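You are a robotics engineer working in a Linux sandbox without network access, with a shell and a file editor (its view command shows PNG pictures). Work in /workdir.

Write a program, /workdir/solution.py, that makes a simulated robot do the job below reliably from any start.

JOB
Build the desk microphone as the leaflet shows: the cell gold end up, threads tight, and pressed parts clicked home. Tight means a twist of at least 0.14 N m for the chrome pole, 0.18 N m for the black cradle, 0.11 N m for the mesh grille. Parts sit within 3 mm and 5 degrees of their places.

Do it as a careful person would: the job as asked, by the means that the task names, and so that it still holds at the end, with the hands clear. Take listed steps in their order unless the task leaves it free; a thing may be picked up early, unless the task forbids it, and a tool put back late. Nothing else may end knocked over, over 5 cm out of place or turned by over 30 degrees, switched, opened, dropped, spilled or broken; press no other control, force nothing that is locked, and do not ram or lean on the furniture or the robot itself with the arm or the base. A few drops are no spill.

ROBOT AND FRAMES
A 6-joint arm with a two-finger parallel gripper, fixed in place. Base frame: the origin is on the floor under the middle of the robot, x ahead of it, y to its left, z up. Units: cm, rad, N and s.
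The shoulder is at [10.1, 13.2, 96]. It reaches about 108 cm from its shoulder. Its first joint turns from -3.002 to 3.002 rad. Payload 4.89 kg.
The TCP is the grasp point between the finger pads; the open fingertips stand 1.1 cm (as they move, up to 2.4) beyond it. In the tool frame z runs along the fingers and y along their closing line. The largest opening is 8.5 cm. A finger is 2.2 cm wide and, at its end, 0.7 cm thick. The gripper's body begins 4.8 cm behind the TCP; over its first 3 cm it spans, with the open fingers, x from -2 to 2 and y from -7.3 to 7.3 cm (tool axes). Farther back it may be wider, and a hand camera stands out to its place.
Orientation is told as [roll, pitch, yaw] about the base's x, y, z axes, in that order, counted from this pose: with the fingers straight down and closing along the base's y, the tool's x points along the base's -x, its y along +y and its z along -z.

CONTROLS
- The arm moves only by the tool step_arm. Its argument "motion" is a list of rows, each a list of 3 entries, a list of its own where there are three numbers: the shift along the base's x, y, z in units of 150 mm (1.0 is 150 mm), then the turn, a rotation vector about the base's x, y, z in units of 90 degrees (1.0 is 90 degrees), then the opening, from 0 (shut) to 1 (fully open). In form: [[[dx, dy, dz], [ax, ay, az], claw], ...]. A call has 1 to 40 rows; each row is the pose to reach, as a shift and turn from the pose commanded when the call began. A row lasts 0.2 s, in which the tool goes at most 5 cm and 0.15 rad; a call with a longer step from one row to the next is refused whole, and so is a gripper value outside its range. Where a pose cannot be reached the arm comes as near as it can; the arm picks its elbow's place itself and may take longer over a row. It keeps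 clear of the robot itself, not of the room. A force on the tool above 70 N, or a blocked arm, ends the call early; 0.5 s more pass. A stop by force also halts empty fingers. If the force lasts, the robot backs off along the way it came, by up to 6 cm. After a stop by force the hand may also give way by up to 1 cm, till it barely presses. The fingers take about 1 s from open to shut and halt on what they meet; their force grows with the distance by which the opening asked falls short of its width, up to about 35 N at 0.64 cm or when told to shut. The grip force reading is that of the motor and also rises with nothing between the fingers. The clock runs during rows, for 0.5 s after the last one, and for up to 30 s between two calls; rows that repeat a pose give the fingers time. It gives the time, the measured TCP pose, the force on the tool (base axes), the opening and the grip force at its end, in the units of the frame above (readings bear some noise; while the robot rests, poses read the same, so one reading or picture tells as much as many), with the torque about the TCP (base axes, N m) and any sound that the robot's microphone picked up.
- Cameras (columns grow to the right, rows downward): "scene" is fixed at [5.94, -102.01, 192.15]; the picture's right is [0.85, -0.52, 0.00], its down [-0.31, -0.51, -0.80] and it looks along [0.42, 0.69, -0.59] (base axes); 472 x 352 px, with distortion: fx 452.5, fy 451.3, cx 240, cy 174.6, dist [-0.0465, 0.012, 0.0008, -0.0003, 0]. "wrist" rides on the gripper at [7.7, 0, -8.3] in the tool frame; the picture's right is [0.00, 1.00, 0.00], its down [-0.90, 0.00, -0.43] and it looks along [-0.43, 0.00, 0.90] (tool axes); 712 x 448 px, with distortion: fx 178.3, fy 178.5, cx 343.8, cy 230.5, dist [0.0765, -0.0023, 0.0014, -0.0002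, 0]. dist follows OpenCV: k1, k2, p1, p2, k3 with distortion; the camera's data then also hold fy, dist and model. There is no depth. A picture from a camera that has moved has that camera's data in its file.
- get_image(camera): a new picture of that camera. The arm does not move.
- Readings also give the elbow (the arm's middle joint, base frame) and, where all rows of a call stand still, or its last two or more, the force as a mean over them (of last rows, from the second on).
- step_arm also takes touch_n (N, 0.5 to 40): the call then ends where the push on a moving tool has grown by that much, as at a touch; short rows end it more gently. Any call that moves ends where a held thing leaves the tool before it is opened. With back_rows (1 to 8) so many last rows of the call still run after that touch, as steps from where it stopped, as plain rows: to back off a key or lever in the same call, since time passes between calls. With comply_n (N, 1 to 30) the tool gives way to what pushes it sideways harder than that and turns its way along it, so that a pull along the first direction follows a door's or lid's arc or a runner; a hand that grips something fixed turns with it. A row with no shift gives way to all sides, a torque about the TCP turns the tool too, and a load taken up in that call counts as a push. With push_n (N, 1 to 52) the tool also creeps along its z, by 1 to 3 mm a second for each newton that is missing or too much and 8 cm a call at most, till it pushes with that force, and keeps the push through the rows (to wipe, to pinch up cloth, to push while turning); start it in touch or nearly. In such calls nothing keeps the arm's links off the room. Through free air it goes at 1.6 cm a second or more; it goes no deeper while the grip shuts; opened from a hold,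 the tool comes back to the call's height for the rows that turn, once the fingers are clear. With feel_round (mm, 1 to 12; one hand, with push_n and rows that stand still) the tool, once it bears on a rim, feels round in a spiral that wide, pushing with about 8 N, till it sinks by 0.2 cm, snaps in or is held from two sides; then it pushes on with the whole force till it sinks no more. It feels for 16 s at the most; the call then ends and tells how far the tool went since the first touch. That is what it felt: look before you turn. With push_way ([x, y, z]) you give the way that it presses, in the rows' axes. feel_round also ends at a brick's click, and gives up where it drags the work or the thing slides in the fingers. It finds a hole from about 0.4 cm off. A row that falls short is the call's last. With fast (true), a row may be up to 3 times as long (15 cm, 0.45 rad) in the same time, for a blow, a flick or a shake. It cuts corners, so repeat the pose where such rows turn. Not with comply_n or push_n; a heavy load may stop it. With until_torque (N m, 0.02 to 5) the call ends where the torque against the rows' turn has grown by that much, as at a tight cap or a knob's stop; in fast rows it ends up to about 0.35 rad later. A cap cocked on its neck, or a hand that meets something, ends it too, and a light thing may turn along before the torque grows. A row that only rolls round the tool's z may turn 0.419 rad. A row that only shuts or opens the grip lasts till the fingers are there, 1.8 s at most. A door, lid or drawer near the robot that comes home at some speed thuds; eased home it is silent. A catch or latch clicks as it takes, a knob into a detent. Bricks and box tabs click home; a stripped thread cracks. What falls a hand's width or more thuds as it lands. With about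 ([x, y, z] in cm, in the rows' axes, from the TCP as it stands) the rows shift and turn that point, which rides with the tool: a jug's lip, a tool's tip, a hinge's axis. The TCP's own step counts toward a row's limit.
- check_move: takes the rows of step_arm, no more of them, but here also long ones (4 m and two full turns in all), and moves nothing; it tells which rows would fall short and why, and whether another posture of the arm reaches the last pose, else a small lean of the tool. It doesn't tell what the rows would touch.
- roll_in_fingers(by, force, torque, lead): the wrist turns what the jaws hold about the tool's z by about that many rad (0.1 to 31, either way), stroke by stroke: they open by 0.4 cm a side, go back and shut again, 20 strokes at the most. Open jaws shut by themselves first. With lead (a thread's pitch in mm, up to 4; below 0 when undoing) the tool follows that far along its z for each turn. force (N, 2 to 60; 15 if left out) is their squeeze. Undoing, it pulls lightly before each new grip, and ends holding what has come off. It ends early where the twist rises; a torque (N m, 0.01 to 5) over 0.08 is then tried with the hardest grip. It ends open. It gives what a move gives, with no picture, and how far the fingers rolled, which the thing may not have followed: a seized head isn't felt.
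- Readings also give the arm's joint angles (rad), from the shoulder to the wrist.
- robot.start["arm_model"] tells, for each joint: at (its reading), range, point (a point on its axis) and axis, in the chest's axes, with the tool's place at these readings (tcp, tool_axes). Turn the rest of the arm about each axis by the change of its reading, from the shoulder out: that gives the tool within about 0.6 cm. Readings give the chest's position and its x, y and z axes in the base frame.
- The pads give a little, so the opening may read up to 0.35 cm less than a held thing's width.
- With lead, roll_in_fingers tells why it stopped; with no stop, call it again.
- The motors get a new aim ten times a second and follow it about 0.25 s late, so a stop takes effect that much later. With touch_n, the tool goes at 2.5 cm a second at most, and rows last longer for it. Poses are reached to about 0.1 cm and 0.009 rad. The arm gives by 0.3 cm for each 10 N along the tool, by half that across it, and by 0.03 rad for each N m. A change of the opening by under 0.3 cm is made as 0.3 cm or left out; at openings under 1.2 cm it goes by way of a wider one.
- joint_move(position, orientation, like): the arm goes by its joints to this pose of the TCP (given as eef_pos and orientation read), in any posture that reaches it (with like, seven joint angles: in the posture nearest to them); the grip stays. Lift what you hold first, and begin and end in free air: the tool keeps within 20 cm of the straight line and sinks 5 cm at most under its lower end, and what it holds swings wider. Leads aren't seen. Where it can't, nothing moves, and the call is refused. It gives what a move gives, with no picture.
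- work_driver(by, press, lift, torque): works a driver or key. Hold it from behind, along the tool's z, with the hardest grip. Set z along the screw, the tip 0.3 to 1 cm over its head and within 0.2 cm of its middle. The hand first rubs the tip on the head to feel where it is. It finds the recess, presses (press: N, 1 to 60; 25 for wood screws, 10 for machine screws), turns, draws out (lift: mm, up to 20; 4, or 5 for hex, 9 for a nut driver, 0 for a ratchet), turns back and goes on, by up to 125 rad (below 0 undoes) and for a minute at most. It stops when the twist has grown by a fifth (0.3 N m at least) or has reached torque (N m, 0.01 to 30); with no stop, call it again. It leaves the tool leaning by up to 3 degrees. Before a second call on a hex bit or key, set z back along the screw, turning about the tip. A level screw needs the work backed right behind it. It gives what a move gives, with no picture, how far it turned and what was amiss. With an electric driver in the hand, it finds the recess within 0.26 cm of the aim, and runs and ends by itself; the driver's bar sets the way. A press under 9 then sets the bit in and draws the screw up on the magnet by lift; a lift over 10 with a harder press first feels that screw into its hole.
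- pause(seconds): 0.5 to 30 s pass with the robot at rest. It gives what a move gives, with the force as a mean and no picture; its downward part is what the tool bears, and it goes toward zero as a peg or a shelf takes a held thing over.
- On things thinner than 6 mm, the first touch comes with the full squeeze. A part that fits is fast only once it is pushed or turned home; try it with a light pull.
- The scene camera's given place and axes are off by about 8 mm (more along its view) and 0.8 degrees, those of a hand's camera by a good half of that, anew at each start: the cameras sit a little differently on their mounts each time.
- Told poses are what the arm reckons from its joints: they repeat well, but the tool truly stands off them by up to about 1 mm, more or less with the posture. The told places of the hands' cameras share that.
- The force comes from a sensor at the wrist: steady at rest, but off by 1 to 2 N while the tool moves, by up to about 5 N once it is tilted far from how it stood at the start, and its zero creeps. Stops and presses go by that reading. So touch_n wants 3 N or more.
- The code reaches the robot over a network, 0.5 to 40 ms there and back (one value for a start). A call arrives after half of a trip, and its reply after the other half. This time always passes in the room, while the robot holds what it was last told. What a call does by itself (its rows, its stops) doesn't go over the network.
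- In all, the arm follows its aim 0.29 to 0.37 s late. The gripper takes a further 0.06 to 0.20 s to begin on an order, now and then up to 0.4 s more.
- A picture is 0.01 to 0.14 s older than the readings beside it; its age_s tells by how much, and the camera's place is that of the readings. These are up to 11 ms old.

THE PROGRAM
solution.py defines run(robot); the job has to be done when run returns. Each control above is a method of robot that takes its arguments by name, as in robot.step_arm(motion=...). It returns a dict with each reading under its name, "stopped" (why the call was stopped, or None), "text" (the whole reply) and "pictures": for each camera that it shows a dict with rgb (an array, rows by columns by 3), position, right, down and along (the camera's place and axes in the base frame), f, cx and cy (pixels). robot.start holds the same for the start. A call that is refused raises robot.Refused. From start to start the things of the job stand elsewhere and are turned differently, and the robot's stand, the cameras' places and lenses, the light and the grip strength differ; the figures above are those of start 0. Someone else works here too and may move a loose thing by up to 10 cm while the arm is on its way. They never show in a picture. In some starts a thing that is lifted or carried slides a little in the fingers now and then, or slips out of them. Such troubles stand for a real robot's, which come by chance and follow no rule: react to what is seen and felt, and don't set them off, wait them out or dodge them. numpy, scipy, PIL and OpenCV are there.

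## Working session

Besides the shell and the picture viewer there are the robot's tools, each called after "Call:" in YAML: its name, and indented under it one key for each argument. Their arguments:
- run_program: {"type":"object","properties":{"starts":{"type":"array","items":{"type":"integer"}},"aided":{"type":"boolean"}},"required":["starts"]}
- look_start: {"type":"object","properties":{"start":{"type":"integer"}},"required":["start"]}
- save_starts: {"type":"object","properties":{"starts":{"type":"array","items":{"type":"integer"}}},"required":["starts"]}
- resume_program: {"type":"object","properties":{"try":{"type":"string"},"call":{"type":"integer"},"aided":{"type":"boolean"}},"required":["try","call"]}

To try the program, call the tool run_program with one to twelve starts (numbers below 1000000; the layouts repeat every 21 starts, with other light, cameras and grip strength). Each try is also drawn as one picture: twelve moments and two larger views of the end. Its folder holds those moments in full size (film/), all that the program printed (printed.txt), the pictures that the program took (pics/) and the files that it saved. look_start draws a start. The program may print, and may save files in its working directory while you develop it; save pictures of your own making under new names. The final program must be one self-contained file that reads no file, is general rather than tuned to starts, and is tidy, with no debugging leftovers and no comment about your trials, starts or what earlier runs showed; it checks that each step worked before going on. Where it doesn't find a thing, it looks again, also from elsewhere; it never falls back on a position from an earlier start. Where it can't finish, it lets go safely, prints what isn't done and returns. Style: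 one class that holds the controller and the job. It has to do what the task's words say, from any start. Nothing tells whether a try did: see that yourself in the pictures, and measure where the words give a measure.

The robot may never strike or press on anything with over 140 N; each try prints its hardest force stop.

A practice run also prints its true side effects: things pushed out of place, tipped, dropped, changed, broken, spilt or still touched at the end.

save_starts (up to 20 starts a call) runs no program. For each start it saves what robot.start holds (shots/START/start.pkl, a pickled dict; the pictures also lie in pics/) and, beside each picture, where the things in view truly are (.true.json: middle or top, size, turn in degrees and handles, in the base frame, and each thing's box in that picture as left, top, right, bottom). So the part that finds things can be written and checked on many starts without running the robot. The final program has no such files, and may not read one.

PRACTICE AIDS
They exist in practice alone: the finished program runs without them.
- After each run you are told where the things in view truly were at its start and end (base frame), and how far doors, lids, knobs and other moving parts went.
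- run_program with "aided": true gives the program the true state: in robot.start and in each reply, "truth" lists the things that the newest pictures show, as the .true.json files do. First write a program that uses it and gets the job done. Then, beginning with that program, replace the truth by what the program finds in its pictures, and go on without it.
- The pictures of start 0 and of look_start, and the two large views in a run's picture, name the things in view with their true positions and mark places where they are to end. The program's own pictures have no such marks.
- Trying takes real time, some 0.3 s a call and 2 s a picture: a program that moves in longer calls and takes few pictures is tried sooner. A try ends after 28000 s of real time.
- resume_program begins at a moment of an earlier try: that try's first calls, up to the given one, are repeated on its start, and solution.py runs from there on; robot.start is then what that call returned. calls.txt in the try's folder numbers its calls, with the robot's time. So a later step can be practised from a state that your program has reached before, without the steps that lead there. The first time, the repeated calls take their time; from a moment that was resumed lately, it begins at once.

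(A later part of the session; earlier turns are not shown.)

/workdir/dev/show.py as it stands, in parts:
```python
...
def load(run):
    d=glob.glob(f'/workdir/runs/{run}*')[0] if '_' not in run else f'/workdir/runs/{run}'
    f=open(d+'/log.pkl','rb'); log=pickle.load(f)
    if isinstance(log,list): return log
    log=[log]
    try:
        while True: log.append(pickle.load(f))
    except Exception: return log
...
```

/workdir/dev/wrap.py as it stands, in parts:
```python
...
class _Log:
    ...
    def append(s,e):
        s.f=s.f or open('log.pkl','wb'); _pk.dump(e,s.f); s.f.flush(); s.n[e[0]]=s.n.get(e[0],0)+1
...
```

```bash
cd /workdir/dev; OMP_NUM_THREADS=1 timeout 500 python mock.py "range(0,21,4)" "[0]"; cd ..; cp -r src data/src_v39; ./mk.sh; python -m pyflakes solution.py 2>/dev/null; cat src/c_cam.py src/d_fit.py
```

```text
0/0 45s rows 3626 carry 316 peril 0.14 lay barrel
4/0 26s rows 3209 carry 279 peril 0.18 
8/0 33s rows 3563 carry 309 peril 0.14 
12/0 47s rows 3928 carry 340 peril 0.16 lay barrel; lay grille
16/0 40s rows 3411 carry 322 peril 0.24 lay pole
20/0 75s rows 4056 carry 396 peril 0.14 lay grille
1637 solution.py


# ---------------------------------------------------------------- pictures

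def project(view, points):
    """Pixels of points in the base frame."""
    local = ((points - view.at[:3, 3]) @ view.at[:3, :3]).astype(np.float32)
    depth = np.maximum(local[..., 2], 1e-3)
    x, y = np.clip(local[..., 0] / depth, -3, 3), np.clip(local[..., 1] / depth, -3, 3)
    k1, k2, p1, p2, k3 = view.dist
    r2 = x * x + y * y
    gain = 1 + r2 * (k1 + r2 * (k2 + r2 * k3)) + 2 * (p1 * y + p2 * x)
    fx, fy, cx, cy = view.lens
    return np.stack([fx * (x * gain + p2 * r2) + cx, fy * (y * gain + p1 * r2) + cy], -1)


def sight_lines(view, pixels):
    """Directions of pixels in the camera's frame."""
    fx, fy, cx, cy = view.lens
    flat = cv2.undistortPointsIter(np.reshape(pixels, (-1, 1, 2)).astype(float), np.array([[fx, 0, cx], [0, fy, cy], [0, 0, 1]]),
                                   np.array(view.dist), None, None, (3, 40, 1e-8))[:, 0]
    return np.c_[flat, np.ones(len(flat))]


def sample(image, pixels):
    """Bilinear values of an image, zero outside it."""
    flat = pixels.reshape(-1, 2).astype(np.float32)
    rows = np.r_[flat, np.zeros((1024 - len(flat) % 1024, 2), np.float32)].reshape(-1, 1024, 2)
    values = cv2.remap(image, rows, None, cv2.INTER_LINEAR).reshape((-1,) + image.shape[2:])
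    return values[:len(flat)].reshape(pixels.shape[:-1] + image.shape[2:])


def hidden(view, points, solids):
    """Which points lie behind one of the solids."""
    way = view.at[:3, 3] - points
    reach, way = length(way), unit(way)
    gone, behind = np.full(len(points), 0.3), np.zeros(len(points), bool)
    for _ in range(16):
        free = distance(solids, points + way * np.minimum(gone, reach)[:, None])
        behind |= free < -0.08
        gone += np.maximum(free, 0.35)
    return behind


def outline(view, body, at):
    """Which crease samples of a body show as lines in the picture."""
    eye = (view.at[:3, 3] - at[:3, 3]) @ at[:3, :3]
    way = eye - body.creases[:, :3]
    one, other = (np.einsum('ij,ij->i', way, body.creases[:, k:k + 3]) > 0 for k in (6, 9))
    return (one != other) | (one & other & (body.creases[:, 13] > 0))


def on_table(view, pixels):
    way = sight_lines(view, pixels) @ view.at[:3, :3].T
    return view.at[:3, 3] + way * ((TABLE - view.at[2, 3]) / np.minimum(way[:, 2], -1e-3))[:, None]


def covered(view, clouds):
    """Which pixels lie within the outline of one of the clouds of points."""
    mask = np.zeros(view.rgb.shape[:2], np.uint8)
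    for points in clouds:
        points = points[(points - view.at[:3, 3]) @ view.at[:3, 2] > 1]
        if len(points):
            cv2.fillConvexPoly(mask, cv2.convexHull(np.round(project(view, points)).astype(np.int32)), 1)
    return mask > 0


def mask_hand(view, margin):
    """Marks the pixels that the gripper leaves open."""
    corners = unit(np.array([way for way in product((-1, 0, 1), repeat=3) if any(way)], float))
    balls = hand_balls(view.opening)[:-2]
    view.open = np.float32(~covered(view, carry(view.tool, balls[:, None, :3] + corners * (balls[:, 3, None, None] + margin))))


def explained(view, things):
    """A picture in which the colours that known things account for speak for nothing else."""
    colours = view.colours.copy()
    for name, at in things.items():
        body, motley = SHAPES[name], name in ('leaflet', 'fern', 'pen pot')
        inside = covered(view, map(edge_points, placed(body.solids if name == 'leaflet' else body.bulk, at)))
        chances = [log_chance(colours[inside, :3], k) - motley for k in (range(len(LOOKS)) if motley else body.finishes)]
        colours[inside, 3] = np.max([colours[inside, 3], *chances], 0)
    return SimpleNamespace(**{**vars(view), 'colours': colours})


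def develop(view, is_top):
    """Expresses a picture's colours relative to the wooden top, which cancels exposure and colour cast."""
    rgb = cv2.GaussianBlur(view.rgb.astype(np.float32), (0, 0), 0.7)
    pixels = np.mgrid[4:rgb.shape[1]:8, 4:rgb.shape[0]:8].reshape(2, -1).T
    seen = sample(rgb, pixels)
    wooden = uncovered(view, pixels) & (seen[:, 0] > 1.15 * seen[:, 2]) & (seen[:, 0] < 1.55 * seen[:, 1]) & (seen[:, 0] > 45)
    top = wooden & is_top(on_table(view, pixels))
    rgb /= np.median(seen[next((choice for choice in (top, wooden) if choice.sum() > 30), slice(None))], 0) + 1e-3
    grey = rgb.mean(2, keepdims=True)
    view.tones = grey / np.float32(np.sqrt(3)) + 2 * (rgb - grey)
    colours = np.log(rgb + .08) - np.float32(np.log(1.08))
    colours = colours @ np.float32([[1 / 3, 1, -.5], [1 / 3, 0, 1], [1 / 3, -1, -.5]])
    usual = sum((.7 if name == 'wood' else .3 / len(LOOKS)) * np.exp(log_chance(colours, k)) for k, name in enumerate(LOOKS))
    view.colours = np.dstack([colours, np.log(usual)])


def log_chance(colours, finish):
    look = np.float32(list(LOOKS.values()))[finish]
    off = (colours - look[..., :3]) / look[..., 3:]
    return -4 * np.log1p(np.einsum('...i,...i->...', off, off) / 5) - np.log(look[..., 3:].prod(-1))


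def uncovered(view, pixels):
    return sample(view.open, pixels) > 0.99


# ---------------------------------------------------------------- finding things

EDGE_STEP, EDGE_WORTH = 0.3, 12.0
# The tilts in degrees at which a part can come to rest, besides upright. The shield's disc lies flat or stands on edge.
ON_EDGE = 79
TILTS = {'pole': [90], 'ring': [90], 'cradle': [90, 180, 54], 'barrel': [90, 180], 'cell': [90, 180], 'capsule': [90, 180],
         'grille': [90, 180], 'shield': [90, ON_EDGE]}


def likeness(view, pixels, finish):
    """Log odds that pixels show the given finishes."""
    seen = sample(view.colours, pixels)
    return np.clip(log_chance(seen[..., :3], finish) - seen[..., 3], -3, 3)


def faces_seen(view, faces, poses):
    """The places of face samples, the pixels that each covers and its finish. Chrome that mirrors the top can't be seen."""
    points, normals = carry(poses, faces[:, :3]), faces[:, 3:6] @ np.swapaxes(poses[..., :3, :3], -1, -2)
    way = view.at[:3, 3] - points
    facing, finish = np.sum(way * normals, -1), faces[:, 7].astype(int)
    mirrors = np.isin(finish, METALS) & (2 * facing * normals[..., 2] < way[..., 2])
    area = faces[:, 6] * np.maximum(facing, 0) / length(way) ** 3 * view.lens[0] ** 2 * ~(mirrors & (finish == METALS[0]))
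    return points, area, np.where(mirrors, FINISHES.index('mirror'), finish)


def marks(view, body, at, solids, count, rng):
    """Samples of the faces and lines of a body that a picture should show, with their weights."""
    solids = solids + placed(body.solids, at)

    def choose(rows, shown):
        shown = np.flatnonzero(shown)
        rows = rows[rng.permutation(shown)[:count]]
        points = carry(at, rows[:, :3])
        keep = uncovered(view, project(view, points)) & ~hidden(view, points, solids)
        return rows[keep], points[keep], len(shown) / max(len(rows), 1)

    faces, _, share = choose(body.faces, faces_seen(view, body.faces, at)[1] > 0)
    _, area, finish = faces_seen(view, faces, at)
    area *= share
    lines, points, share = choose(body.creases, outline(view, body, at))
    along = (project(view, points + .05 * lines[:, 3:6] @ at[:3, :3].T) - project(view, points)) / .05
    return SimpleNamespace(view=view, faces=faces[:, :3], finish=finish, area=area, lines=lines[:, :3],
                           across=unit(along)[:, ::-1] * [1, -1], span=share * lines[:, 12] * length(along))


def agreement(seen, poses, reach=1.0):
    """How well the colours and the lines of a picture agree with a body at each of the poses."""
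    view = seen.view
    colours = likeness(view, project(view, carry(poses, seen.faces)), seen.finish) @ seen.area
    pixels = project(view, carry(poses, seen.lines))
    step = length(sample(view.tones, pixels + reach * seen.across) - sample(view.tones, pixels - reach * seen.across))
    return colours, (step / (step + EDGE_STEP)) @ seen.span


def verdict(seen, at, reach=1.0):
    """How well pictures bear out a pose: the score is a sum over all that they show, the other measures are means."""
    colours, lines = np.sum([agreement(one, at, reach) for one in seen], 0)
    area, span = sum(one.area.sum() for one in seen), sum(one.span.sum() for one in seen)
    colour, sharpness = colours / max(area, 1), lines / max(span, 1)
    return SimpleNamespace(at=at, score=colours + EDGE_WORTH * lines, area=area, colour=colour, lines=sharpness,
                           quality=colour + 8 * sharpness)


def freedoms(shifts=(), turns=()):
    return np.array([np.r_[shift, 0, 0, 0] for shift in shifts] + [np.r_[0, 0, 0, vector] for vector in turns])


def on_top(shift, yaw):
    """The freedom of a thing that rests on the top."""
    return freedoms([shift * X, shift * Y], [yaw * Z])


def middle(body, at):
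    return at[..., :3, 3] + body.height / 2 * at[..., :3, 2]


def fit(views, body, at, freedom, solids=(), count=160, rounds=10):
    """The pose near a guess that agrees best with the pictures.

    Each row of freedom is a likely error of the guess: a shift and a turn about the body's middle.
    """
    rng = np.random.default_rng(0)
    pivot, best, spread = middle(body, at), np.zeros(len(freedom)), np.eye(len(freedom))

    def moved(amounts):
        change = amounts @ freedom
        axes = turn(change[..., 3:])
        return pose(pivot + change[..., :3] - axes @ pivot, axes) @ at

    seen = [marks(view, body, at, list(solids), count, rng) for view in views]
    for stage in range(rounds):
        if stage == rounds // 2:
            seen = [marks(view, body, moved(best), list(solids), count, rng) for view in views]
        tries = rng.multivariate_normal(np.zeros(len(best)), spread, 10 * len(best) + 10)
        tries = np.clip(best + np.r_[tries, -tries], -4, 4)
        poses, reach = moved(tries), 2.0 if stage < rounds // 3 else 1.0
        score = sum(colours + EDGE_WORTH / reach * lines for colours, lines in (agreement(one, poses, reach) for one in seen))
        elite = tries[np.argsort(-score)[:len(tries) // 7]]
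        spread = .25 * spread + .75 * (elite - best).T @ (elite - best) / len(elite)
        best = elite.mean(0)
    return verdict(seen, moved(best))


def rests(name, yaws):
    """The ways in which a thing can rest over the origin, upright first and then on its side, each in so many turns as matter."""
    body, ways = SHAPES[name], []
    for tilt in [0] + TILTS.get(name, []):
        axes = about(Y, tilt * DEGREE) @ about(Z, np.pi / 2 * (tilt == ON_EDGE))
        sunk = -.8 if name == 'shield' and not tilt else (body.creases[:, :3] @ axes[2]).min() * bool(tilt)
        ways.append(spins(yaws if tilt % 180 or name in ('block', 'books', 'shield') else 1) @ pose((-body.heart * axes[0, 2], 0, -sunk), axes))
    return ways


def ground(spots, things):
    """Frames on what would bear a part over spots of the top: the top itself, the books, the block or the base's slope."""
    frames = pose(spots)
    for name in things.keys() & {'books', 'block'}:
        frames[distance(placed(SHAPES[name].solids, things[name]), spots + Z) < 0, 2, 3] += SHAPES[name].height
    if 'base' in things:
        out = spots - things['base'][:3, 3]
        on = length(out) < SHAPES['base'].radius
        frames[on] = pose(spots[on] + np.outer(1.91 - .187 * length(out[on]), Z), turn(.185 * np.cross(Z, unit(out[on]))))
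    return frames


def candidates(views, name, frames, solids):
    """Resting poses of a thing on those frames where the pictures show its colours and nothing else is."""
    body, poses = SHAPES[name], []
    around = about(Z, np.arange(4) * np.pi / 2) @ X * (body.radius + 1.5)

    def shows(view, points):
        pixels = project(view, points)
        return uncovered(view, pixels) * np.max([likeness(view, pixels, k) for k in body.finishes], 0)

    for way in rests(name, 16):
        hearts = carry(frames @ way[0], body.heart * Z[None])
        promise = sum(shows(view, hearts)[:, 0] - shows(view, hearts + around).mean(1) / 3 for view in views)
        poses.extend((frames[np.argsort(-promise)[:6000 // len(way)], None] @ way).reshape(-1, 4, 4))
    gaps = distance(solids, carry(np.array(poses), np.r_[[0 * Z], body.faces[::len(body.faces) // 16, :3]]))
    return np.array(poses)[(np.sum(gaps[:, 1:] < -.3, 1) < 3) & (gaps[:, 0] > -1.3)]


def varied(poses, body, most):
    """The leading poses, but only so many that point one way in one hand's breadth of the top."""
    counts, keep = {}, []
    for kind in map(tuple, np.c_[middle(body, poses)[:, :2] // 5, np.round(poses[:, :3, 2] * 1.3)]):
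        counts[kind] = counts.get(kind, 0) + 1
        keep.append(counts[kind] <= most)
    return poses[np.array(keep, bool)]


def search(views, body, poses, solids, count=12):
    """Fits that start from the likeliest of many rough poses, each placed or turned unlike those before it."""
    rng, found = np.random.default_rng(0), []

    def colour_score(view):
        points, area, finish = faces_seen(view, faces, poses)
        pixels = project(view, points)
        return np.sum(area / faces[:, 6] * uncovered(view, pixels) * (likeness(view, pixels, finish) + .6), 1)

    for samples in (30, 200):
        faces = body.faces[rng.choice(len(body.faces), samples, p=body.faces[:, 6] / body.faces[:, 6].sum())]
        poses = varied(poses[np.argsort(-sum(map(colour_score, views)))], body, 12)[:1000]
    while len(poses) and len(found) < count:
        found.append(fit(views, body, poses[0], on_top(.4 + body.radius / 20, .15), solids, 100, 6))
        poses = poses[(length(middle(body, poses) - middle(body, poses[0])) > 3) | (poses[:, :3, 2] @ poses[0, :3, 2] < .6)]
    return found


def spots_on(at, half_depth, half_width, step):
    """A grid of points about the origin of a level frame."""
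    return carry(at, np.mgrid[-half_depth:half_depth:step, -half_width:half_width:step, 0:1].reshape(3, -1).T)


def bareness(views, points):
    """Mean log odds that the pictures show bare wood at points of the top."""
    seen = [(uncovered(view, pixels), likeness(view, pixels, 0)) for view in views for pixels in [project(view, points)]]
    return (sum(shown * odds for shown, odds in seen) - 1) / (sum(shown for shown, _ in seen) + .3)


def find_top(views, leaflet):
    """The wooden top as a flat box, from the steps in the pictures at its front edge and ends."""
    frames = leaflet @ pose(-15 * X, about(Z, np.arange(-.2, .2, .015)))
    maps = bareness(views, spots_on(frames, 30, 90, .5)).reshape(-1, 120, 360)
    across = maps[:, :, 100:280].mean(2)
    k, front = np.unravel_index(np.argmax(across[:, 2:60] - across[:, :58]), (len(frames), 58))
    right, left = np.flatnonzero(np.percentile(maps[k, front + 3:front + 25], 70, axis=0) > -1.3)[[0, -1]] / 2 - 90
    front, back = (front + 1) / 2 - 30, 25
    return solid(frames[k] @ pose(((front + back) / 2, (left + right) / 2, 0)), (back - front) / 2, 0, (left - right) / 2)


def calibrated(views, things, mount):
    """The hand camera's offset from its told place that makes the pictures of things agree."""
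    names, sightings = list(things), []
    for view, (k, name) in product(views, enumerate(names)):
        body, at = SHAPES[name], things[name]
        others = [one for other in names if other != name for one in placed(SHAPES[other].solids, things[other])]
        way = middle(body, at) - view.at[:3, 3]
        across = unit(np.cross(way, view.at[:3, 1]))
        found = fit([view], body, at, freedoms([.25 * across, .25 * unit(np.cross(way, across))]), others, rounds=8)
        whole = faces_seen(view, body.faces, at)[1].sum()
        if found.area > .7 * whole and found.colour > .8:
            sightings.append((view.told, unit((middle(body, found.at) - view.at[:3, 3]) @ view.at[:3, :3]), k))
    if len(sightings) < 12:
        return mount
    told, ways, which = (np.array(column) for column in zip(*sightings))
    places = np.array([middle(SHAPES[name], things[name]) for name in names])

    def misses(x):
        eyes = told @ pose(x[:3], turn(x[3:6]))
        points = places + np.c_[x[6:].reshape(-1, 2), np.zeros(len(names))]
        seen = unit(np.einsum('ni,nij->nj', points[which] - eyes[:, :3, 3], eyes[:, :3, :3]))
        return np.r_[(seen - ways).ravel() / .002, x[:3] / .5, x[3:6] / .01, x[6:]]

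    x = least_squares(misses, np.zeros(6 + 2 * len(names)), loss='soft_l1').x
    return pose(x[:3], turn(x[3:6]))
```

Call:
run_program:
  starts: [167,168,169,170,171,172,173,174,175,176]
  aided: false

```text
start 167: the program ran to its end; ended at 1880 s after 685 calls; force stops 0; side effects: none; picture: runs/040_start167/film.png
truly, at the start (base frame, cm): round stand base middle [80.1, 16.9, 81.7], turned -87.0 degrees; red damping ring middle [87.5, -10.2, 80.4], turned -136.0 degrees; green cell middle [74.3, -12.2, 82.5], turned -90.0 degrees; chrome pole middle [77.5, -20.1, 81.1], turned 176.0 degrees; black cradle middle [76.3, 28.5, 82.1], turned -85.0 degrees; microphone barrel middle [76.1, 37.9, 81.9], turned 80.0 degrees; gold topped capsule middle [71.9, 48.2, 81.5], turned 22.0 degrees; mesh grille middle [83.5, 30.1, 82.1], turned 35.0 degrees; pop shield middle [78.7, -5.9, 92.1], turned 1.0 degrees
truly, at the end (base frame, cm): round stand base middle [80.4, 16.9, 81.7], turned -87.0 degrees; red damping ring middle [80.3, 16.9, 88.7], turned -151.0 degrees; chrome pole middle [80.4, 16.9, 86.2], turned 77.0 degrees; black cradle middle [80.4, 16.9, 91.2], turned 17.0 degrees; microphone barrel middle [80.4, 16.9, 95.2], turned -179.0 degrees; mesh grille middle [80.4, 16.9, 100.6], turned 3.0 degrees; pop shield middle [80.6, 11.4, 93.1], turned 93.0 degrees; oak parts block middle [78.6, -0.7, 81.1], turned -89.0 degrees
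truly, parts that move: top sideboard drawer slides from 0 (shut) to 308 (open) mm: 0 at the start, 0 to 0 on the way, 0 at the end; left sideboard door turns from 0 (shut) to 108 (open) degrees: 0 at the start, 0 to 0 on the way, 0 at the end
The microphone is built.

start 168: the program ran to its end; ended at 1903 s after 692 calls; force stops 0; side effects: none; picture: runs/040_start168/film.png
truly, at the start (base frame, cm): round stand base middle [78.6, 12.9, 81.7], turned -103.0 degrees; red damping ring middle [70.6, -0.2, 80.4], turned 167.0 degrees; green cell middle [84.7, -0.9, 82.5], turned -77.0 degrees; chrome pole middle [89.2, -16.2, 81.1], turned 122.0 degrees; black cradle middle [81.7, 26.4, 82.1], turned 34.0 degrees; microphone barrel middle [85.1, 41.7, 81.9], turned -100.0 degrees; gold topped capsule middle [73.6, 25.4, 81.5], turned 141.0 degrees; mesh grille middle [74.4, 49.1, 82.1], turned 155.0 degrees; pop shield middle [76.3, -9.8, 92.1], turned 1.0 degrees; oak parts block middle [76.3, -4.6, 81.1], turned -89.0 degrees
truly, at the end (base frame, cm): round stand base middle [78.6, 12.9, 81.7], turned -103.0 degrees; red damping ring middle [78.6, 12.9, 88.7], turned 160.0 degrees; chrome pole middle [78.6, 12.9, 86.2], turned -21.0 degrees; black cradle middle [78.6, 12.9, 91.2], turned 155.0 degrees; microphone barrel middle [78.6, 12.9, 95.2], turned -57.0 degrees; mesh grille middle [78.6, 12.9, 100.6], turned -48.0 degrees; pop shield middle [77.4, 7.5, 93.1], turned 77.0 degrees; oak parts block middle [76.3, -4.6, 81.1], turned -89.0 degrees
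truly, parts that move: top sideboard drawer slides from 0 (shut) to 308 (open) mm: 0 at the start, 0 to 0 on the way, 0 at the end; left sideboard door turns from 0 (shut) to 108 (open) degrees: 0 at the start, 0 to 0 on the way, 0 at the end
pole: the pole is not where it was
The microphone is built.

start 169: the program ran to its end; ended at 1856 s after 693 calls; force stops 0; side effects: none; picture: runs/040_start169/film.png
truly, at the start (base frame, cm): round stand base middle [82.6, 10.0, 81.7], turned 174.0 degrees; red damping ring middle [80.4, -2.0, 80.4], turned 127.0 degrees; green cell middle [78.6, -23.9, 82.5], turned 30.0 degrees; chrome pole middle [92.0, -15.5, 81.1], turned -163.0 degrees; black cradle middle [88.0, 22.3, 82.1], turned -11.0 degrees; microphone barrel middle [85.9, 32.0, 81.9], turned -139.0 degrees; gold topped capsule middle [79.0, 21.7, 81.5], turned -94.0 degrees; mesh grille middle [79.2, 40.2, 82.1], turned -128.0 degrees; pop shield middle [82.8, -18.7, 92.1], turned 0.0 degrees
truly, at the end (base frame, cm): round stand base middle [82.7, 10.0, 81.7], turned 174.0 degrees; red damping ring middle [82.7, 10.0, 88.7], turned 124.0 degrees; chrome pole middle [82.7, 10.0, 86.2], turned 166.0 degrees; black cradle middle [82.7, 10.0, 91.2], turned 114.0 degrees; microphone barrel middle [82.7, 10.0, 95.2], turned -68.0 degrees; mesh grille middle [82.7, 10.0, 100.6], turned -95.0 degrees; pop shield middle [77.3, 10.6, 93.1], turned -6.0 degrees
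truly, parts that move: top sideboard drawer slides from 0 (shut) to 308 (open) mm: 0 at the start, 0 to 0 on the way, 0 at the end; left sideboard door turns from 0 (shut) to 108 (open) degrees: 0 at the start, 0 to 0 on the way, 0 at the end
The microphone is built.

start 170: the program ran to its end; ended at 1933 s after 695 calls; force stops 0; side effects: none; picture: runs/040_start170/film.png
truly, at the start (base frame, cm): round stand base middle [79.8, 6.3, 81.7], turned -87.0 degrees; red damping ring middle [91.4, -16.1, 80.4], turned 16.0 degrees; green cell middle [70.0, -18.6, 82.5], turned -65.0 degrees; chrome pole middle [91.0, -27.1, 81.1], turned -110.0 degrees; black cradle middle [84.1, 28.9, 82.1], turned 128.0 degrees; microphone barrel middle [74.7, 32.4, 81.9], turned 179.0 degrees; gold topped capsule middle [73.2, 24.1, 81.5], turned -44.0 degrees; mesh grille middle [84.0, 18.8, 82.1], turned -109.0 degrees; pop shield middle [76.6, -22.6, 92.1], turned 0.0 degrees
truly, at the end (base frame, cm): round stand base middle [76.0, 0.8, 81.7], turned -88.0 degrees; red damping ring middle [76.0, 0.9, 88.7], turned -2.0 degrees; chrome pole middle [76.0, 0.8, 86.2], turned -105.0 degrees; black cradle middle [76.0, 0.8, 91.2], turned -130.0 degrees; microphone barrel middle [76.0, 0.8, 95.2], turned -111.0 degrees; mesh grille middle [76.0, 0.8, 100.6], turned -113.0 degrees; pop shield middle [76.2, -4.7, 93.1], turned 92.0 degrees; oak parts block middle [76.5, -17.4, 81.1], turned -90.0 degrees
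truly, parts that move: top sideboard drawer slides from 0 (shut) to 308 (open) mm: 0 at the start, 0 to 0 on the way, 0 at the end; left sideboard door turns from 0 (shut) to 108 (open) degrees: 0 at the start, 0 to 0 on the way, 0 at the end
pole: the base is not where it was
The microphone is built.

start 171: the program ran to its end; ended at 2031 s after 742 calls; force stops 0; side effects: none; picture: runs/040_start171/film.png
truly, at the start (base frame, cm): round stand base middle [78.6, 15.8, 81.7], turned -97.0 degrees; red damping ring middle [88.4, -8.4, 80.4], turned 175.0 degrees; green cell middle [71.6, 2.9, 82.5], turned -18.0 degrees; chrome pole middle [82.6, 2.0, 81.1], turned 119.0 degrees; black cradle middle [74.5, 29.1, 82.1], turned 121.0 degrees; microphone barrel middle [79.4, 39.2, 81.9], turned 174.0 degrees; gold topped capsule middle [71.5, 37.0, 81.5], turned -89.0 degrees; mesh grille middle [82.0, 29.1, 82.1], turned 114.0 degrees; pop shield middle [78.5, -17.4, 92.1], turned 1.0 degrees
truly, at the end (base frame, cm): round stand base middle [78.7, 15.9, 81.7], turned -97.0 degrees; red damping ring middle [78.7, 15.9, 88.7], turned 179.0 degrees; chrome pole middle [78.7, 15.9, 86.2], turned -6.0 degrees; black cradle middle [78.7, 15.9, 91.2], turned -123.0 degrees; microphone barrel middle [78.7, 15.9, 95.2], turned 155.0 degrees; mesh grille middle [78.7, 15.9, 100.6], turned 32.0 degrees; pop shield middle [78.0, 10.4, 93.1], turned 84.0 degrees
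truly, parts that move: top sideboard drawer slides from 0 (shut) to 308 (open) mm: 0 at the start, 0 to 0 on the way, 0 at the end; left sideboard door turns from 0 (shut) to 108 (open) degrees: 0 at the start, 0 to 0 on the way, 0 at the end
pole: the pole has slipped
pole: the pole has slipped
The microphone is built.

start 172: the program ran to its end; ended at 1826 s after 670 calls; force stops 0; side effects: none; picture: runs/040_start172/film.png
truly, at the start (base frame, cm): round stand base middle [84.7, 16.6, 81.7], turned -87.0 degrees; red damping ring middle [76.6, 2.8, 80.4], turned -116.0 degrees; green cell middle [82.9, 0.1, 82.5], turned 140.0 degrees; chrome pole middle [90.9, 3.2, 81.1], turned 102.0 degrees; black cradle middle [88.6, 33.4, 82.1], turned -5.0 degrees; microphone barrel middle [79.8, 28.8, 84.3], turned -71.0 degrees; gold topped capsule middle [82.6, 35.0, 81.5], turned 90.0 degrees; mesh grille middle [80.3, 43.2, 82.1], turned 114.0 degrees; pop shield middle [78.8, -16.2, 92.1], turned -1.0 degrees
truly, at the end (base frame, cm): round stand base middle [84.7, 16.7, 81.7], turned -87.0 degrees; red damping ring middle [84.7, 16.7, 88.7], turned -122.0 degrees; chrome pole middle [84.7, 16.7, 86.2], turned 110.0 degrees; black cradle middle [84.7, 16.7, 91.2], turned -161.0 degrees; microphone barrel middle [84.7, 16.7, 95.2], turned -73.0 degrees; mesh grille middle [84.7, 16.7, 100.6], turned 57.0 degrees; pop shield middle [85.0, 11.2, 93.1], turned 92.0 degrees
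truly, parts that move: top sideboard drawer slides from 0 (shut) to 308 (open) mm: 0 at the start, 0 to 0 on the way, 0 at the end; left sideboard door turns from 0 (shut) to 108 (open) degrees: 0 at the start, 0 to 0 on the way, 0 at the end
cell: the cell has slipped
The microphone is built.

start 173: the program ran to its end; ended at 1755 s after 653 calls; force stops 0; side effects: none; picture: runs/040_start173/film.png
truly, at the start (base frame, cm): round stand base middle [83.0, 17.3, 81.7], turned 11.0 degrees; red damping ring middle [88.3, 4.0, 80.4], turned -19.0 degrees; green cell middle [77.2, 5.1, 82.5], turned 178.0 degrees; chrome pole middle [74.6, -4.9, 81.1], turned 100.0 degrees; black cradle middle [78.9, 33.1, 82.1], turned -79.0 degrees; microphone barrel middle [86.2, 41.6, 81.9], turned 12.0 degrees; gold topped capsule middle [76.3, 40.7, 81.5], turned 143.0 degrees; mesh grille middle [88.2, 32.0, 82.1], turned 47.0 degrees; pop shield middle [81.6, -9.0, 92.1], turned 1.0 degrees
truly, at the end (base frame, cm): round stand base middle [83.0, 17.3, 81.7], turned 11.0 degrees; red damping ring middle [83.0, 17.2, 88.7], turned -33.0 degrees; chrome pole middle [83.0, 17.3, 86.2], turned 103.0 degrees; black cradle middle [83.0, 17.3, 91.2], turned 52.0 degrees; microphone barrel middle [83.0, 17.3, 95.2], turned -68.0 degrees; mesh grille middle [83.0, 17.3, 100.6], turned 26.0 degrees; pop shield middle [88.4, 18.3, 93.1], turned 12.0 degrees
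truly, parts that move: top sideboard drawer slides from 0 (shut) to 308 (open) mm: 0 at the start, 0 to 0 on the way, 0 at the end; left sideboard door turns from 0 (shut) to 108 (open) degrees: 0 at the start, 0 to 0 on the way, 0 at the end
The microphone is built.

start 174: the program ran to its end; ended at 1850 s after 680 calls; force stops 0; side effects: none; picture: runs/040_start174/film.png
truly, at the start (base frame, cm): round stand base middle [79.7, 20.7, 81.7], turned -95.0 degrees; red damping ring middle [88.0, -4.0, 80.4], turned -90.0 degrees; green cell middle [84.4, -12.4, 82.5], turned -136.0 degrees; chrome pole middle [73.1, 9.4, 81.1], turned 11.0 degrees; black cradle middle [85.6, 44.1, 82.1], turned 2.0 degrees; microphone barrel middle [77.5, 50.7, 81.9], turned 93.0 degrees; gold topped capsule middle [78.8, 42.6, 81.5], turned -80.0 degrees; mesh grille middle [82.3, 34.6, 82.1], turned 173.0 degrees; pop shield middle [78.7, -9.7, 92.1], turned 3.0 degrees
truly, at the end (base frame, cm): round stand base middle [79.7, 20.7, 81.7], turned -95.0 degrees; red damping ring middle [79.8, 20.8, 88.7], turned -86.0 degrees; chrome pole middle [79.7, 20.7, 86.2], turned -67.0 degrees; black cradle middle [79.7, 20.7, 91.2], turned 128.0 degrees; microphone barrel middle [79.7, 20.7, 95.2], turned 178.0 degrees; mesh grille middle [79.7, 20.7, 100.6], turned 22.0 degrees; pop shield middle [79.2, 15.2, 93.1], turned 85.0 degrees; oak parts block middle [78.4, -4.5, 81.1], turned -87.0 degrees
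truly, parts that move: top sideboard drawer slides from 0 (shut) to 308 (open) mm: 0 at the start, 0 to 0 on the way, 0 at the end; left sideboard door turns from 0 (shut) to 108 (open) degrees: 0 at the start, 0 to 0 on the way, 0 at the end
The microphone is built.

start 175: the program ran to its end; ended at 1842 s after 694 calls; force stops 0; side effects: none; picture: runs/040_start175/film.png
truly, at the start (base frame, cm): round stand base middle [88.0, 11.9, 81.7], turned -82.0 degrees; red damping ring middle [94.9, -24.3, 80.4], turned -153.0 degrees; green cell middle [91.3, -14.2, 82.5], turned 22.0 degrees; chrome pole middle [99.0, -11.3, 81.1], turned 28.0 degrees; black cradle middle [82.7, 25.0, 82.1], turned -175.0 degrees; microphone barrel middle [93.0, 37.1, 81.9], turned -167.0 degrees; gold topped capsule middle [83.8, 38.2, 81.5], turned 96.0 degrees; mesh grille middle [91.2, 28.6, 82.6], turned -86.0 degrees; pop shield middle [84.8, -15.6, 92.1], turned -7.0 degrees
truly, at the end (base frame, cm): round stand base middle [88.0, 11.9, 81.7], turned -82.0 degrees; red damping ring middle [88.0, 11.8, 88.7], turned -151.0 degrees; chrome pole middle [88.0, 11.9, 86.2], turned 43.0 degrees; black cradle middle [88.0, 11.9, 91.2], turned -50.0 degrees; microphone barrel middle [88.0, 11.9, 95.2], turned -127.0 degrees; mesh grille middle [88.0, 11.9, 100.6], turned 55.0 degrees; pop shield middle [88.8, 6.4, 93.1], turned 98.0 degrees
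truly, parts that move: top sideboard drawer slides from 0 (shut) to 308 (open) mm: 0 at the start, 0 to 0 on the way, 0 at the end; left sideboard door turns from 0 (shut) to 108 (open) degrees: 0 at the start, 0 to 0 on the way, 0 at the end
The microphone is built.

start 176: the program ran to its end; ended at 1767 s after 654 calls; force stops 0; side effects: none; picture: runs/040_start176/film.png
truly, at the start (base frame, cm): round stand base middle [79.6, 3.2, 81.7], turned -96.0 degrees; red damping ring middle [71.9, -12.5, 80.4], turned 172.0 degrees; green cell middle [87.2, -7.5, 82.5], turned 66.0 degrees; chrome pole middle [79.7, -10.5, 81.1], turned -162.0 degrees; black cradle middle [74.7, 23.3, 82.1], turned -37.0 degrees; microphone barrel middle [85.2, 29.2, 81.9], turned 106.0 degrees; gold topped capsule middle [85.4, 15.0, 81.5], turned -151.0 degrees; mesh grille middle [75.0, 35.5, 82.1], turned 148.0 degrees; pop shield middle [78.9, -28.1, 92.1], turned -5.0 degrees
truly, at the end (base frame, cm): round stand base middle [79.7, 3.1, 81.7], turned -96.0 degrees; red damping ring middle [79.8, 3.2, 88.7], turned 162.0 degrees; chrome pole middle [79.7, 3.1, 86.2], turned -159.0 degrees; black cradle middle [79.7, 3.1, 91.2], turned 77.0 degrees; microphone barrel middle [79.7, 3.1, 95.2], turned 161.0 degrees; mesh grille middle [79.7, 3.1, 100.6], turned 27.0 degrees; pop shield middle [79.1, -2.4, 93.1], turned 83.0 degrees
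truly, parts that move: top sideboard drawer slides from 0 (shut) to 308 (open) mm: 0 at the start, 0 to 0 on the way, 0 at the end; left sideboard door turns from 0 (shut) to 108 (open) degrees: 0 at the start, 0 to 0 on the way, 0 at the end
The microphone is built.
```

```bash
cd /workdir; cat src/[a-z]_*.py | cmp - solution.py && echo "solution.py is the clean build"; ls runs/040_start170; ls runs/040_start170/pics | wc -l; ls runs/040_start170/film; head -c 1500 runs/040_start170/calls.txt; echo; tail -5 runs/040_start170/calls.txt; ls runs/040_start170/pics | head -6; cat runs/040_start170/pics/$(ls runs/040_start170/pics | grep json | sed -n 5p)
```

```text
solution.py is the clean build
calls.txt
film
film.png
pics
printed.txt
solution.py
232
00_0s.png
01_74s.png
02_137s.png
03_234s.png
04_330s.png
05_468s.png
06_655s.png
07_902s.png
08_1174s.png
09_1454s.png
10_1700s.png
11_1933s.png
1 4.5 s step_arm
2 4.5 s get_image
3 8.0 s step_arm
4 8.0 s get_image
5 12.8 s step_arm
6 12.8 s get_image
7 16.1 s step_arm
8 16.1 s get_image
9 19.5 s step_arm
10 19.5 s get_image
11 22.5 s step_arm
12 22.5 s get_image
13 25.7 s step_arm
14 25.7 s get_image
15 28.3 s step_arm
16 28.3 s get_image
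17 31.5 s step_arm
18 31.5 s get_image
19 66.8 s step_arm
20 68.5 s step_arm
21 68.5 s get_image
22 74.0 s step_arm
23 76.5 s step_arm
24 76.5 s get_image
25 82.0 s step_arm
26 84.5 s step_arm
27 84.5 s get_image
28 89.3 s step_arm
29 89.3 s get_image
30 92.5 s step_arm
31 92.5 s get_image
32 96.0 s step_arm
33 96.0 s get_image
34 99.0 s step_arm
35 99.0 s get_image
36 102.2 s step_arm
37 102.2 s get_image
38 104.8 s step_arm
39 104.8 s get_image
40 108.0 s step_arm
41 108.1 s get_image
42 137.3 s step_arm
43 137.3 s get_image
44 142.7 s step_arm
45 145.2 s step_arm
46 145.2 s get_image
47 150.8 s step_arm
48 155.9 s step_arm
49 155.9 s get_image
50 161.4 s step_arm
51 163.9 s step_arm
52 163.9 s get_image
53 169.3 s step_arm
54 170.8 s step_arm
55 170.8 s get_image
56 180.3 s step_arm
57 185.6 s step_arm
58 187.3 s step_arm
59 187.3 s get_image
60 192.9 s step_arm
61 196.8 s step_arm
62 196.8 s get_image
63 202.3 s step_arm
64 204.6 s step_arm
65 204.6 s get_image
66 210.6 s step_arm
67 215.9 s step_arm
68 218.6 s step_arm
69 218.6 s get_image
70 220.6 s step_arm
71 220.6 s get_image
72 222.7 s step_arm
73 222.7 s get_image
74 234.0 s step_arm
75 235.7 s step_arm
76 235.7 s get_ima
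691 1920.2 s get_image
692 1925.6 s step_arm
693 1928.1 s step_arm
694 1928.1 s get_image
695 1932.6 s step_arm
000_scene.json
000_scene.png
000_wrist.json
000_wrist.png
002_wrist.json
002_wrist.png
{"position": [67.09, 40.81, 117.94], "right": [0.1396, 0.9901, -0.0061], "down": [0.7516, -0.1019, 0.6517], "along": [0.6447, -0.0955, -0.7584], "f": 178.3, "cx": 343.8, "cy": 230.5, "fy": 178.5, "dist": [0.0765, -0.0023, 0.0014, -0.0002, 0], "model": "radial", "age_s": 0.093}
```

View /workdir/runs/040_start170/film.png

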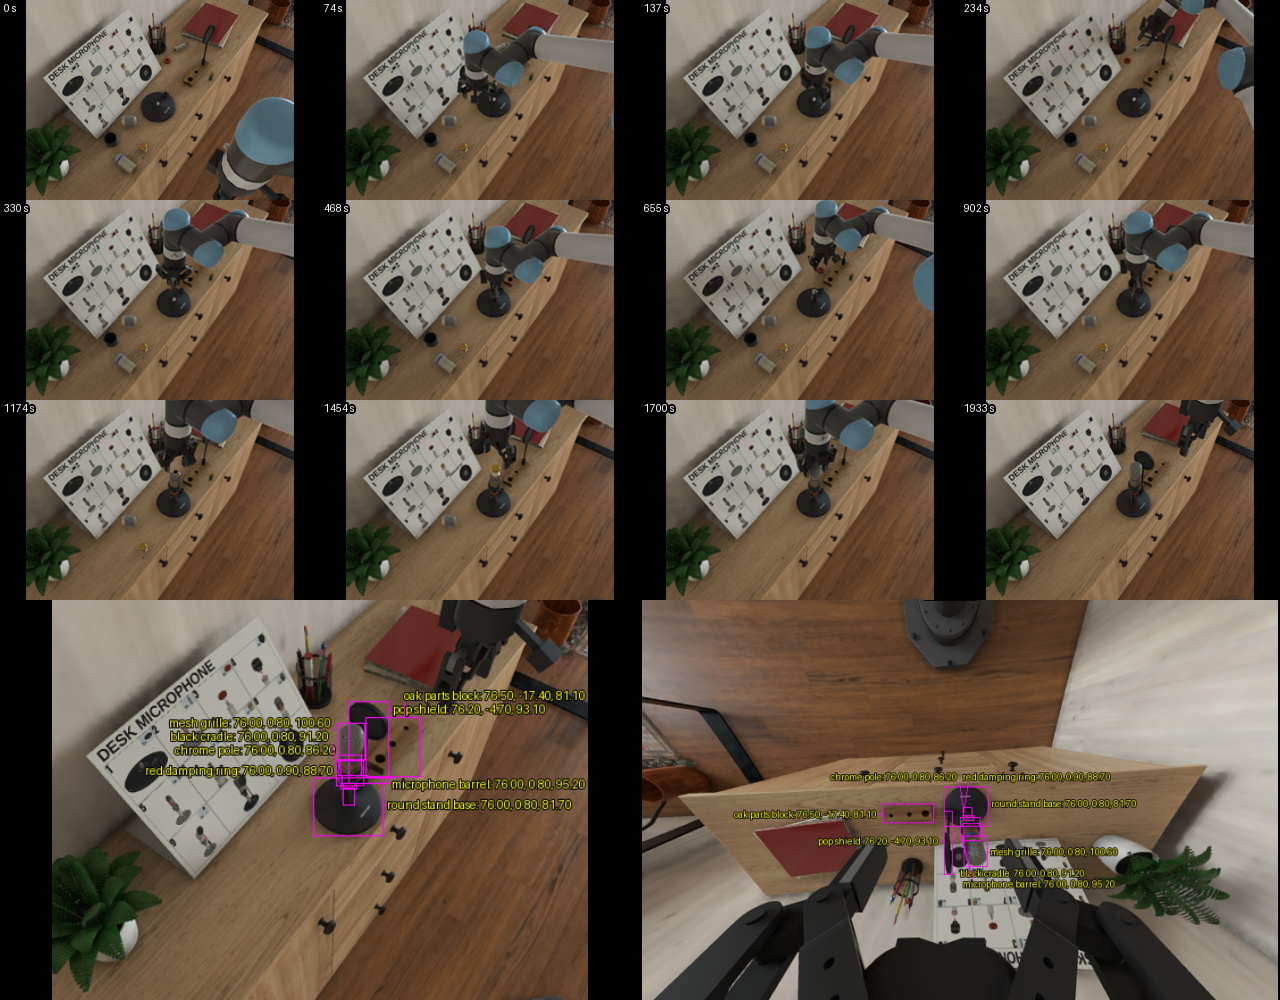

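```bash
cd /workdir/dev; cat > t72.py <<'EOF'
import json,glob,numpy as np,cv2
B={167:(80.4,16.9),168:(78.6,12.9),169:(82.7,10.0),170:(76.0,.8),171:(78.7,15.9),172:(84.7,16.7),173:(83,17.3),174:(79.7,20.7),175:(88,11.9),176:(79.7,3.1)}
cols=[]
for s,(x,y) in B.items():
    tiles=[]
    for top in (100.5,101.7):
        best=None
        for f in sorted(glob.glob(f'../runs/040_start{s}/pics/*wrist.json')):
            j=json.load(open(f)); p=np.array(j['position']); R=np.array([j['right'],j['down'],j['along']]).T
            tz=.9*R[:,2]-.43*R[:,1]; tx=-.43*R[:,2]-.9*R[:,1]; tcp=p-7.7*tx+8.3*tz
            if np.linalg.norm(tcp-[x,y,top+4])<.55+.25*(s==175) and abs(tcp[2]-top-4)<.45: best=f,j,p,R
        if best is None: tiles.append(np.zeros((250,250,3),np.uint8)); continue
        f,j,p,R=best; l=(np.array([x,y,top-1.5])-p)@R; u,v=int(j['cx']+j['f']*l[0]/l[2]),int(j['cy']+j['fy']*l[1]/l[2])
        t=cv2.resize(cv2.imread(f[:-4]+'png')[v-45:v+45,u-45:u+45],(250,250),interpolation=cv2.INTER_CUBIC)
        cv2.putText(t,f'{s} {f.split("/")[-1][:3]}',(4,18),0,.6,(255,255,255),2); tiles.append(t)
    cols.append(np.vstack(tiles))
cv2.imwrite('/tmp/a.png',np.vstack([np.hstack(cols[:5]),np.hstack(cols[5:])]))
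EOF
python t72.py; cat > t73.py <<'EOF'
from show import *
for d in sorted(glob.glob('../runs/038_*')):
    log=load(d.split('/')[-1]); tw={}; snaps=[]; zero=0
    for n,kw,o,w,st in log:
        if n!='step_arm' or not w or not w[0].startswith('assemble'): continue
        nm=w[0][9:-1]
        if 'tighten' in w and w[-1] in('glide','settle') : zero=o['wrist_torque'][2]
        if 'snug' in w: tw[nm]=round(max(tw.get(nm,0),o['wrist_torque'][2]-zero),2)
        if 'snap' in o['text']: snaps.append(nm)
        if 'crack' in o['text']: snaps.append('CRACK '+nm)
    print(d[-8:],tw,snaps)
EOF
OMP_NUM_THREADS=1 timeout 500 python t73.py; cd ..; diff data/src_v38/f_job.py src/f_job.py | head -30
```

```text
start139 {'pole': 0.25, 'cradle': 0.32, 'grille': 0.18} ['barrel', 'capsule', 'shield']
start149 {'pole': 0.26, 'cradle': 0.3, 'grille': 0.28} ['barrel', 'capsule', 'shield']
start150 {'pole': 0.22, 'cradle': 0.3, 'grille': 0.16} ['barrel', 'capsule', 'shield']
start151 {'pole': 0.22, 'cradle': 0.34, 'grille': 0.18} ['barrel', 'capsule', 'shield']
start152 {'pole': 0.23, 'cradle': 0.34, 'grille': 0.31} ['barrel', 'capsule', 'shield']
start153 {'pole': 0.22, 'cradle': 0.36, 'grille': 0.2} ['barrel', 'capsule', 'shield']
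start154 {'pole': 0.26, 'cradle': 0.33, 'grille': 0.18} ['barrel', 'capsule', 'shield']
start155 {'pole': 0.37, 'cradle': 0.3, 'grille': 0.28} ['barrel', 'capsule', 'shield']
start156 {'pole': 0.21, 'cradle': 0.33, 'grille': 0.2} ['barrel', 'capsule', 'shield']
start157 {'pole': 0.32, 'cradle': 0.31, 'grille': 0.17} ['barrel', 'capsule', 'shield']
437a438,449
>     def put_back(self):
>         """Sets the held part down where it came from or, if the hand cannot start on that way, on what is under it."""
>         before = self.reply
>         try:
>             self.set_down(self.things[self.held], LIFT + SLIDE)
>         except Setback:
>             if self.reply is not before:
>                 raise
>             self.feel_towards(shifted(self.tool, (TABLE + 2 - self.tool[2, 3]) * Z))
>             self.things[self.held], self.offered = self.tool @ np.linalg.inv(self.hold), self.over_seat()
>             self.let_go()
> 
671c683
<                 self.set_down(self.things[name], LIFT + SLIDE)
---
>                 self.put_back()
```

View /tmp/a.png

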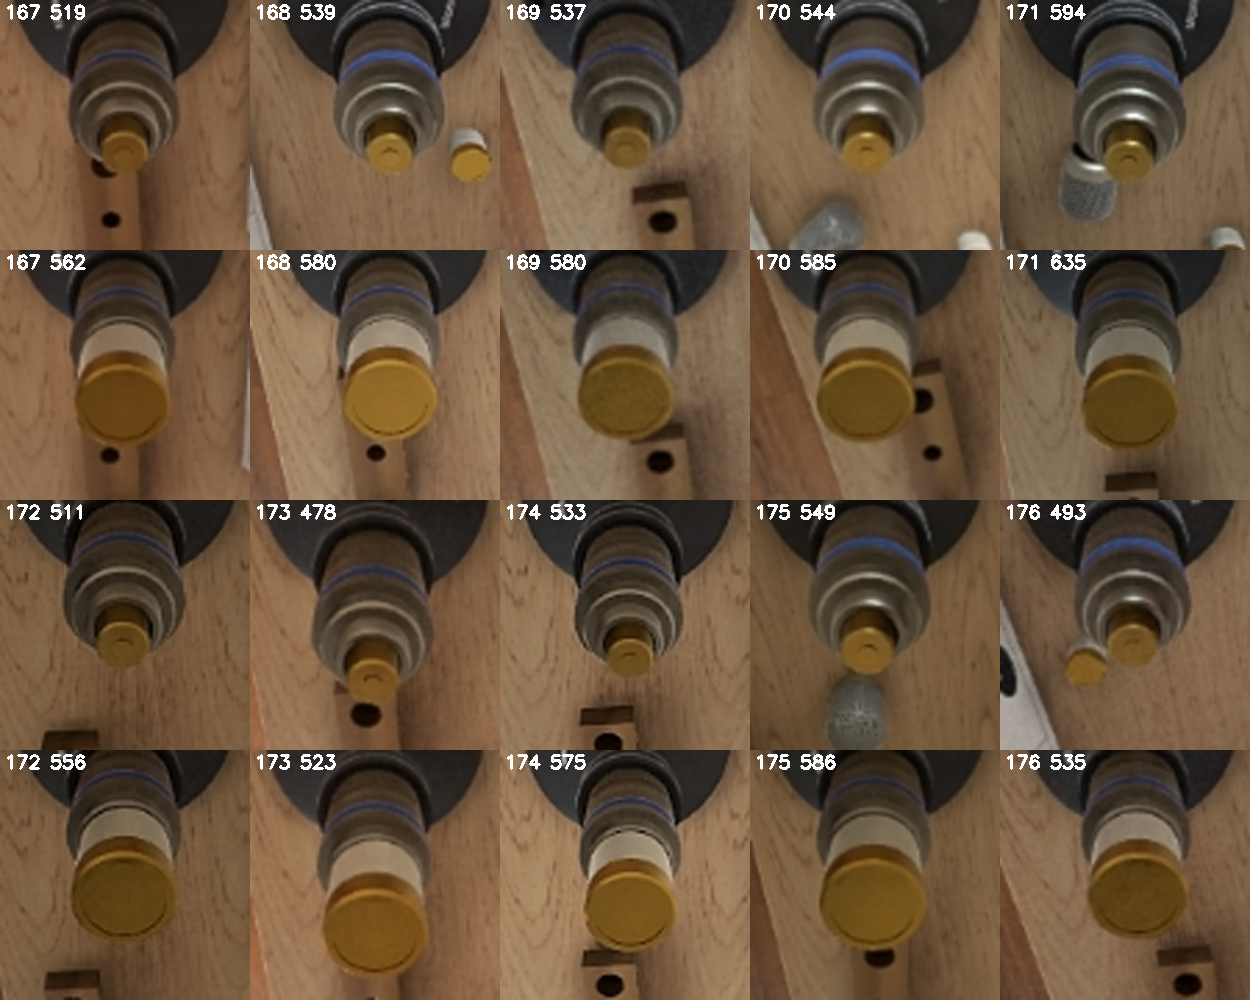

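```bash
cd /workdir; for s in 168 171 172; do echo == $s; grep -B2 -A9 pause runs/040_start$s/calls.txt | tr '\n' ';'; echo; done
cat > dev/t74.py <<'EOF'
import glob,json,cv2,numpy as np
def pics(s): return sorted((int(f.split('/')[-1].split('_')[0]),f) for f in glob.glob(f'runs/040_start{s}/pics/*wrist.png'))
def tile(s,k,f):
    t=cv2.resize(cv2.imread(f),(427,269),interpolation=cv2.INTER_AREA); cv2.putText(t,f'{s} call {k}',(4,18),0,.6,(0,255,255),2); return t
rows=[]
for s in (171,172):
    P=pics(s)
    for k in [int(l.split()[0]) for l in open(f'runs/040_start{s}/calls.txt') if 'pause' in l]:
        before=[p for p in P if p[0]<k][-1]; after=[p for p in P if p[0]>k]
        rows.append(np.hstack([tile(s,*p) for p in (before,after[0],after[4])]))
P=pics(168); rows.append(np.hstack([tile(168,*P[i]) for i in (0,1,7)]))
cv2.imwrite('/tmp/b.png',np.vstack(rows))
EOF
python dev/t74.py
```

```text
== 168

== 171
60 189.4 s step_arm;61 192.2 s step_arm;62 193.3 s pause;63 198.6 s step_arm;64 200.5 s step_arm;65 200.5 s get_image;66 205.9 s step_arm;67 205.9 s get_image;68 209.1 s step_arm;69 209.2 s get_image;70 212.6 s step_arm;71 212.6 s get_image;--;102 312.9 s step_arm;103 316.7 s step_arm;104 317.7 s pause;105 323.0 s step_arm;106 324.5 s step_arm;107 324.5 s get_image;108 329.0 s step_arm;109 329.0 s get_image;110 332.2 s step_arm;111 332.2 s get_image;112 335.6 s step_arm;113 335.6 s get_image;
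== 172
380 1021.0 s step_arm;381 1022.7 s step_arm;382 1023.7 s pause;383 1029.1 s step_arm;384 1030.6 s step_arm;385 1030.6 s get_image;386 1035.7 s step_arm;387 1035.7 s get_image;388 1039.0 s step_arm;389 1039.0 s get_image;390 1042.4 s step_arm;391 1042.4 s get_image;
```

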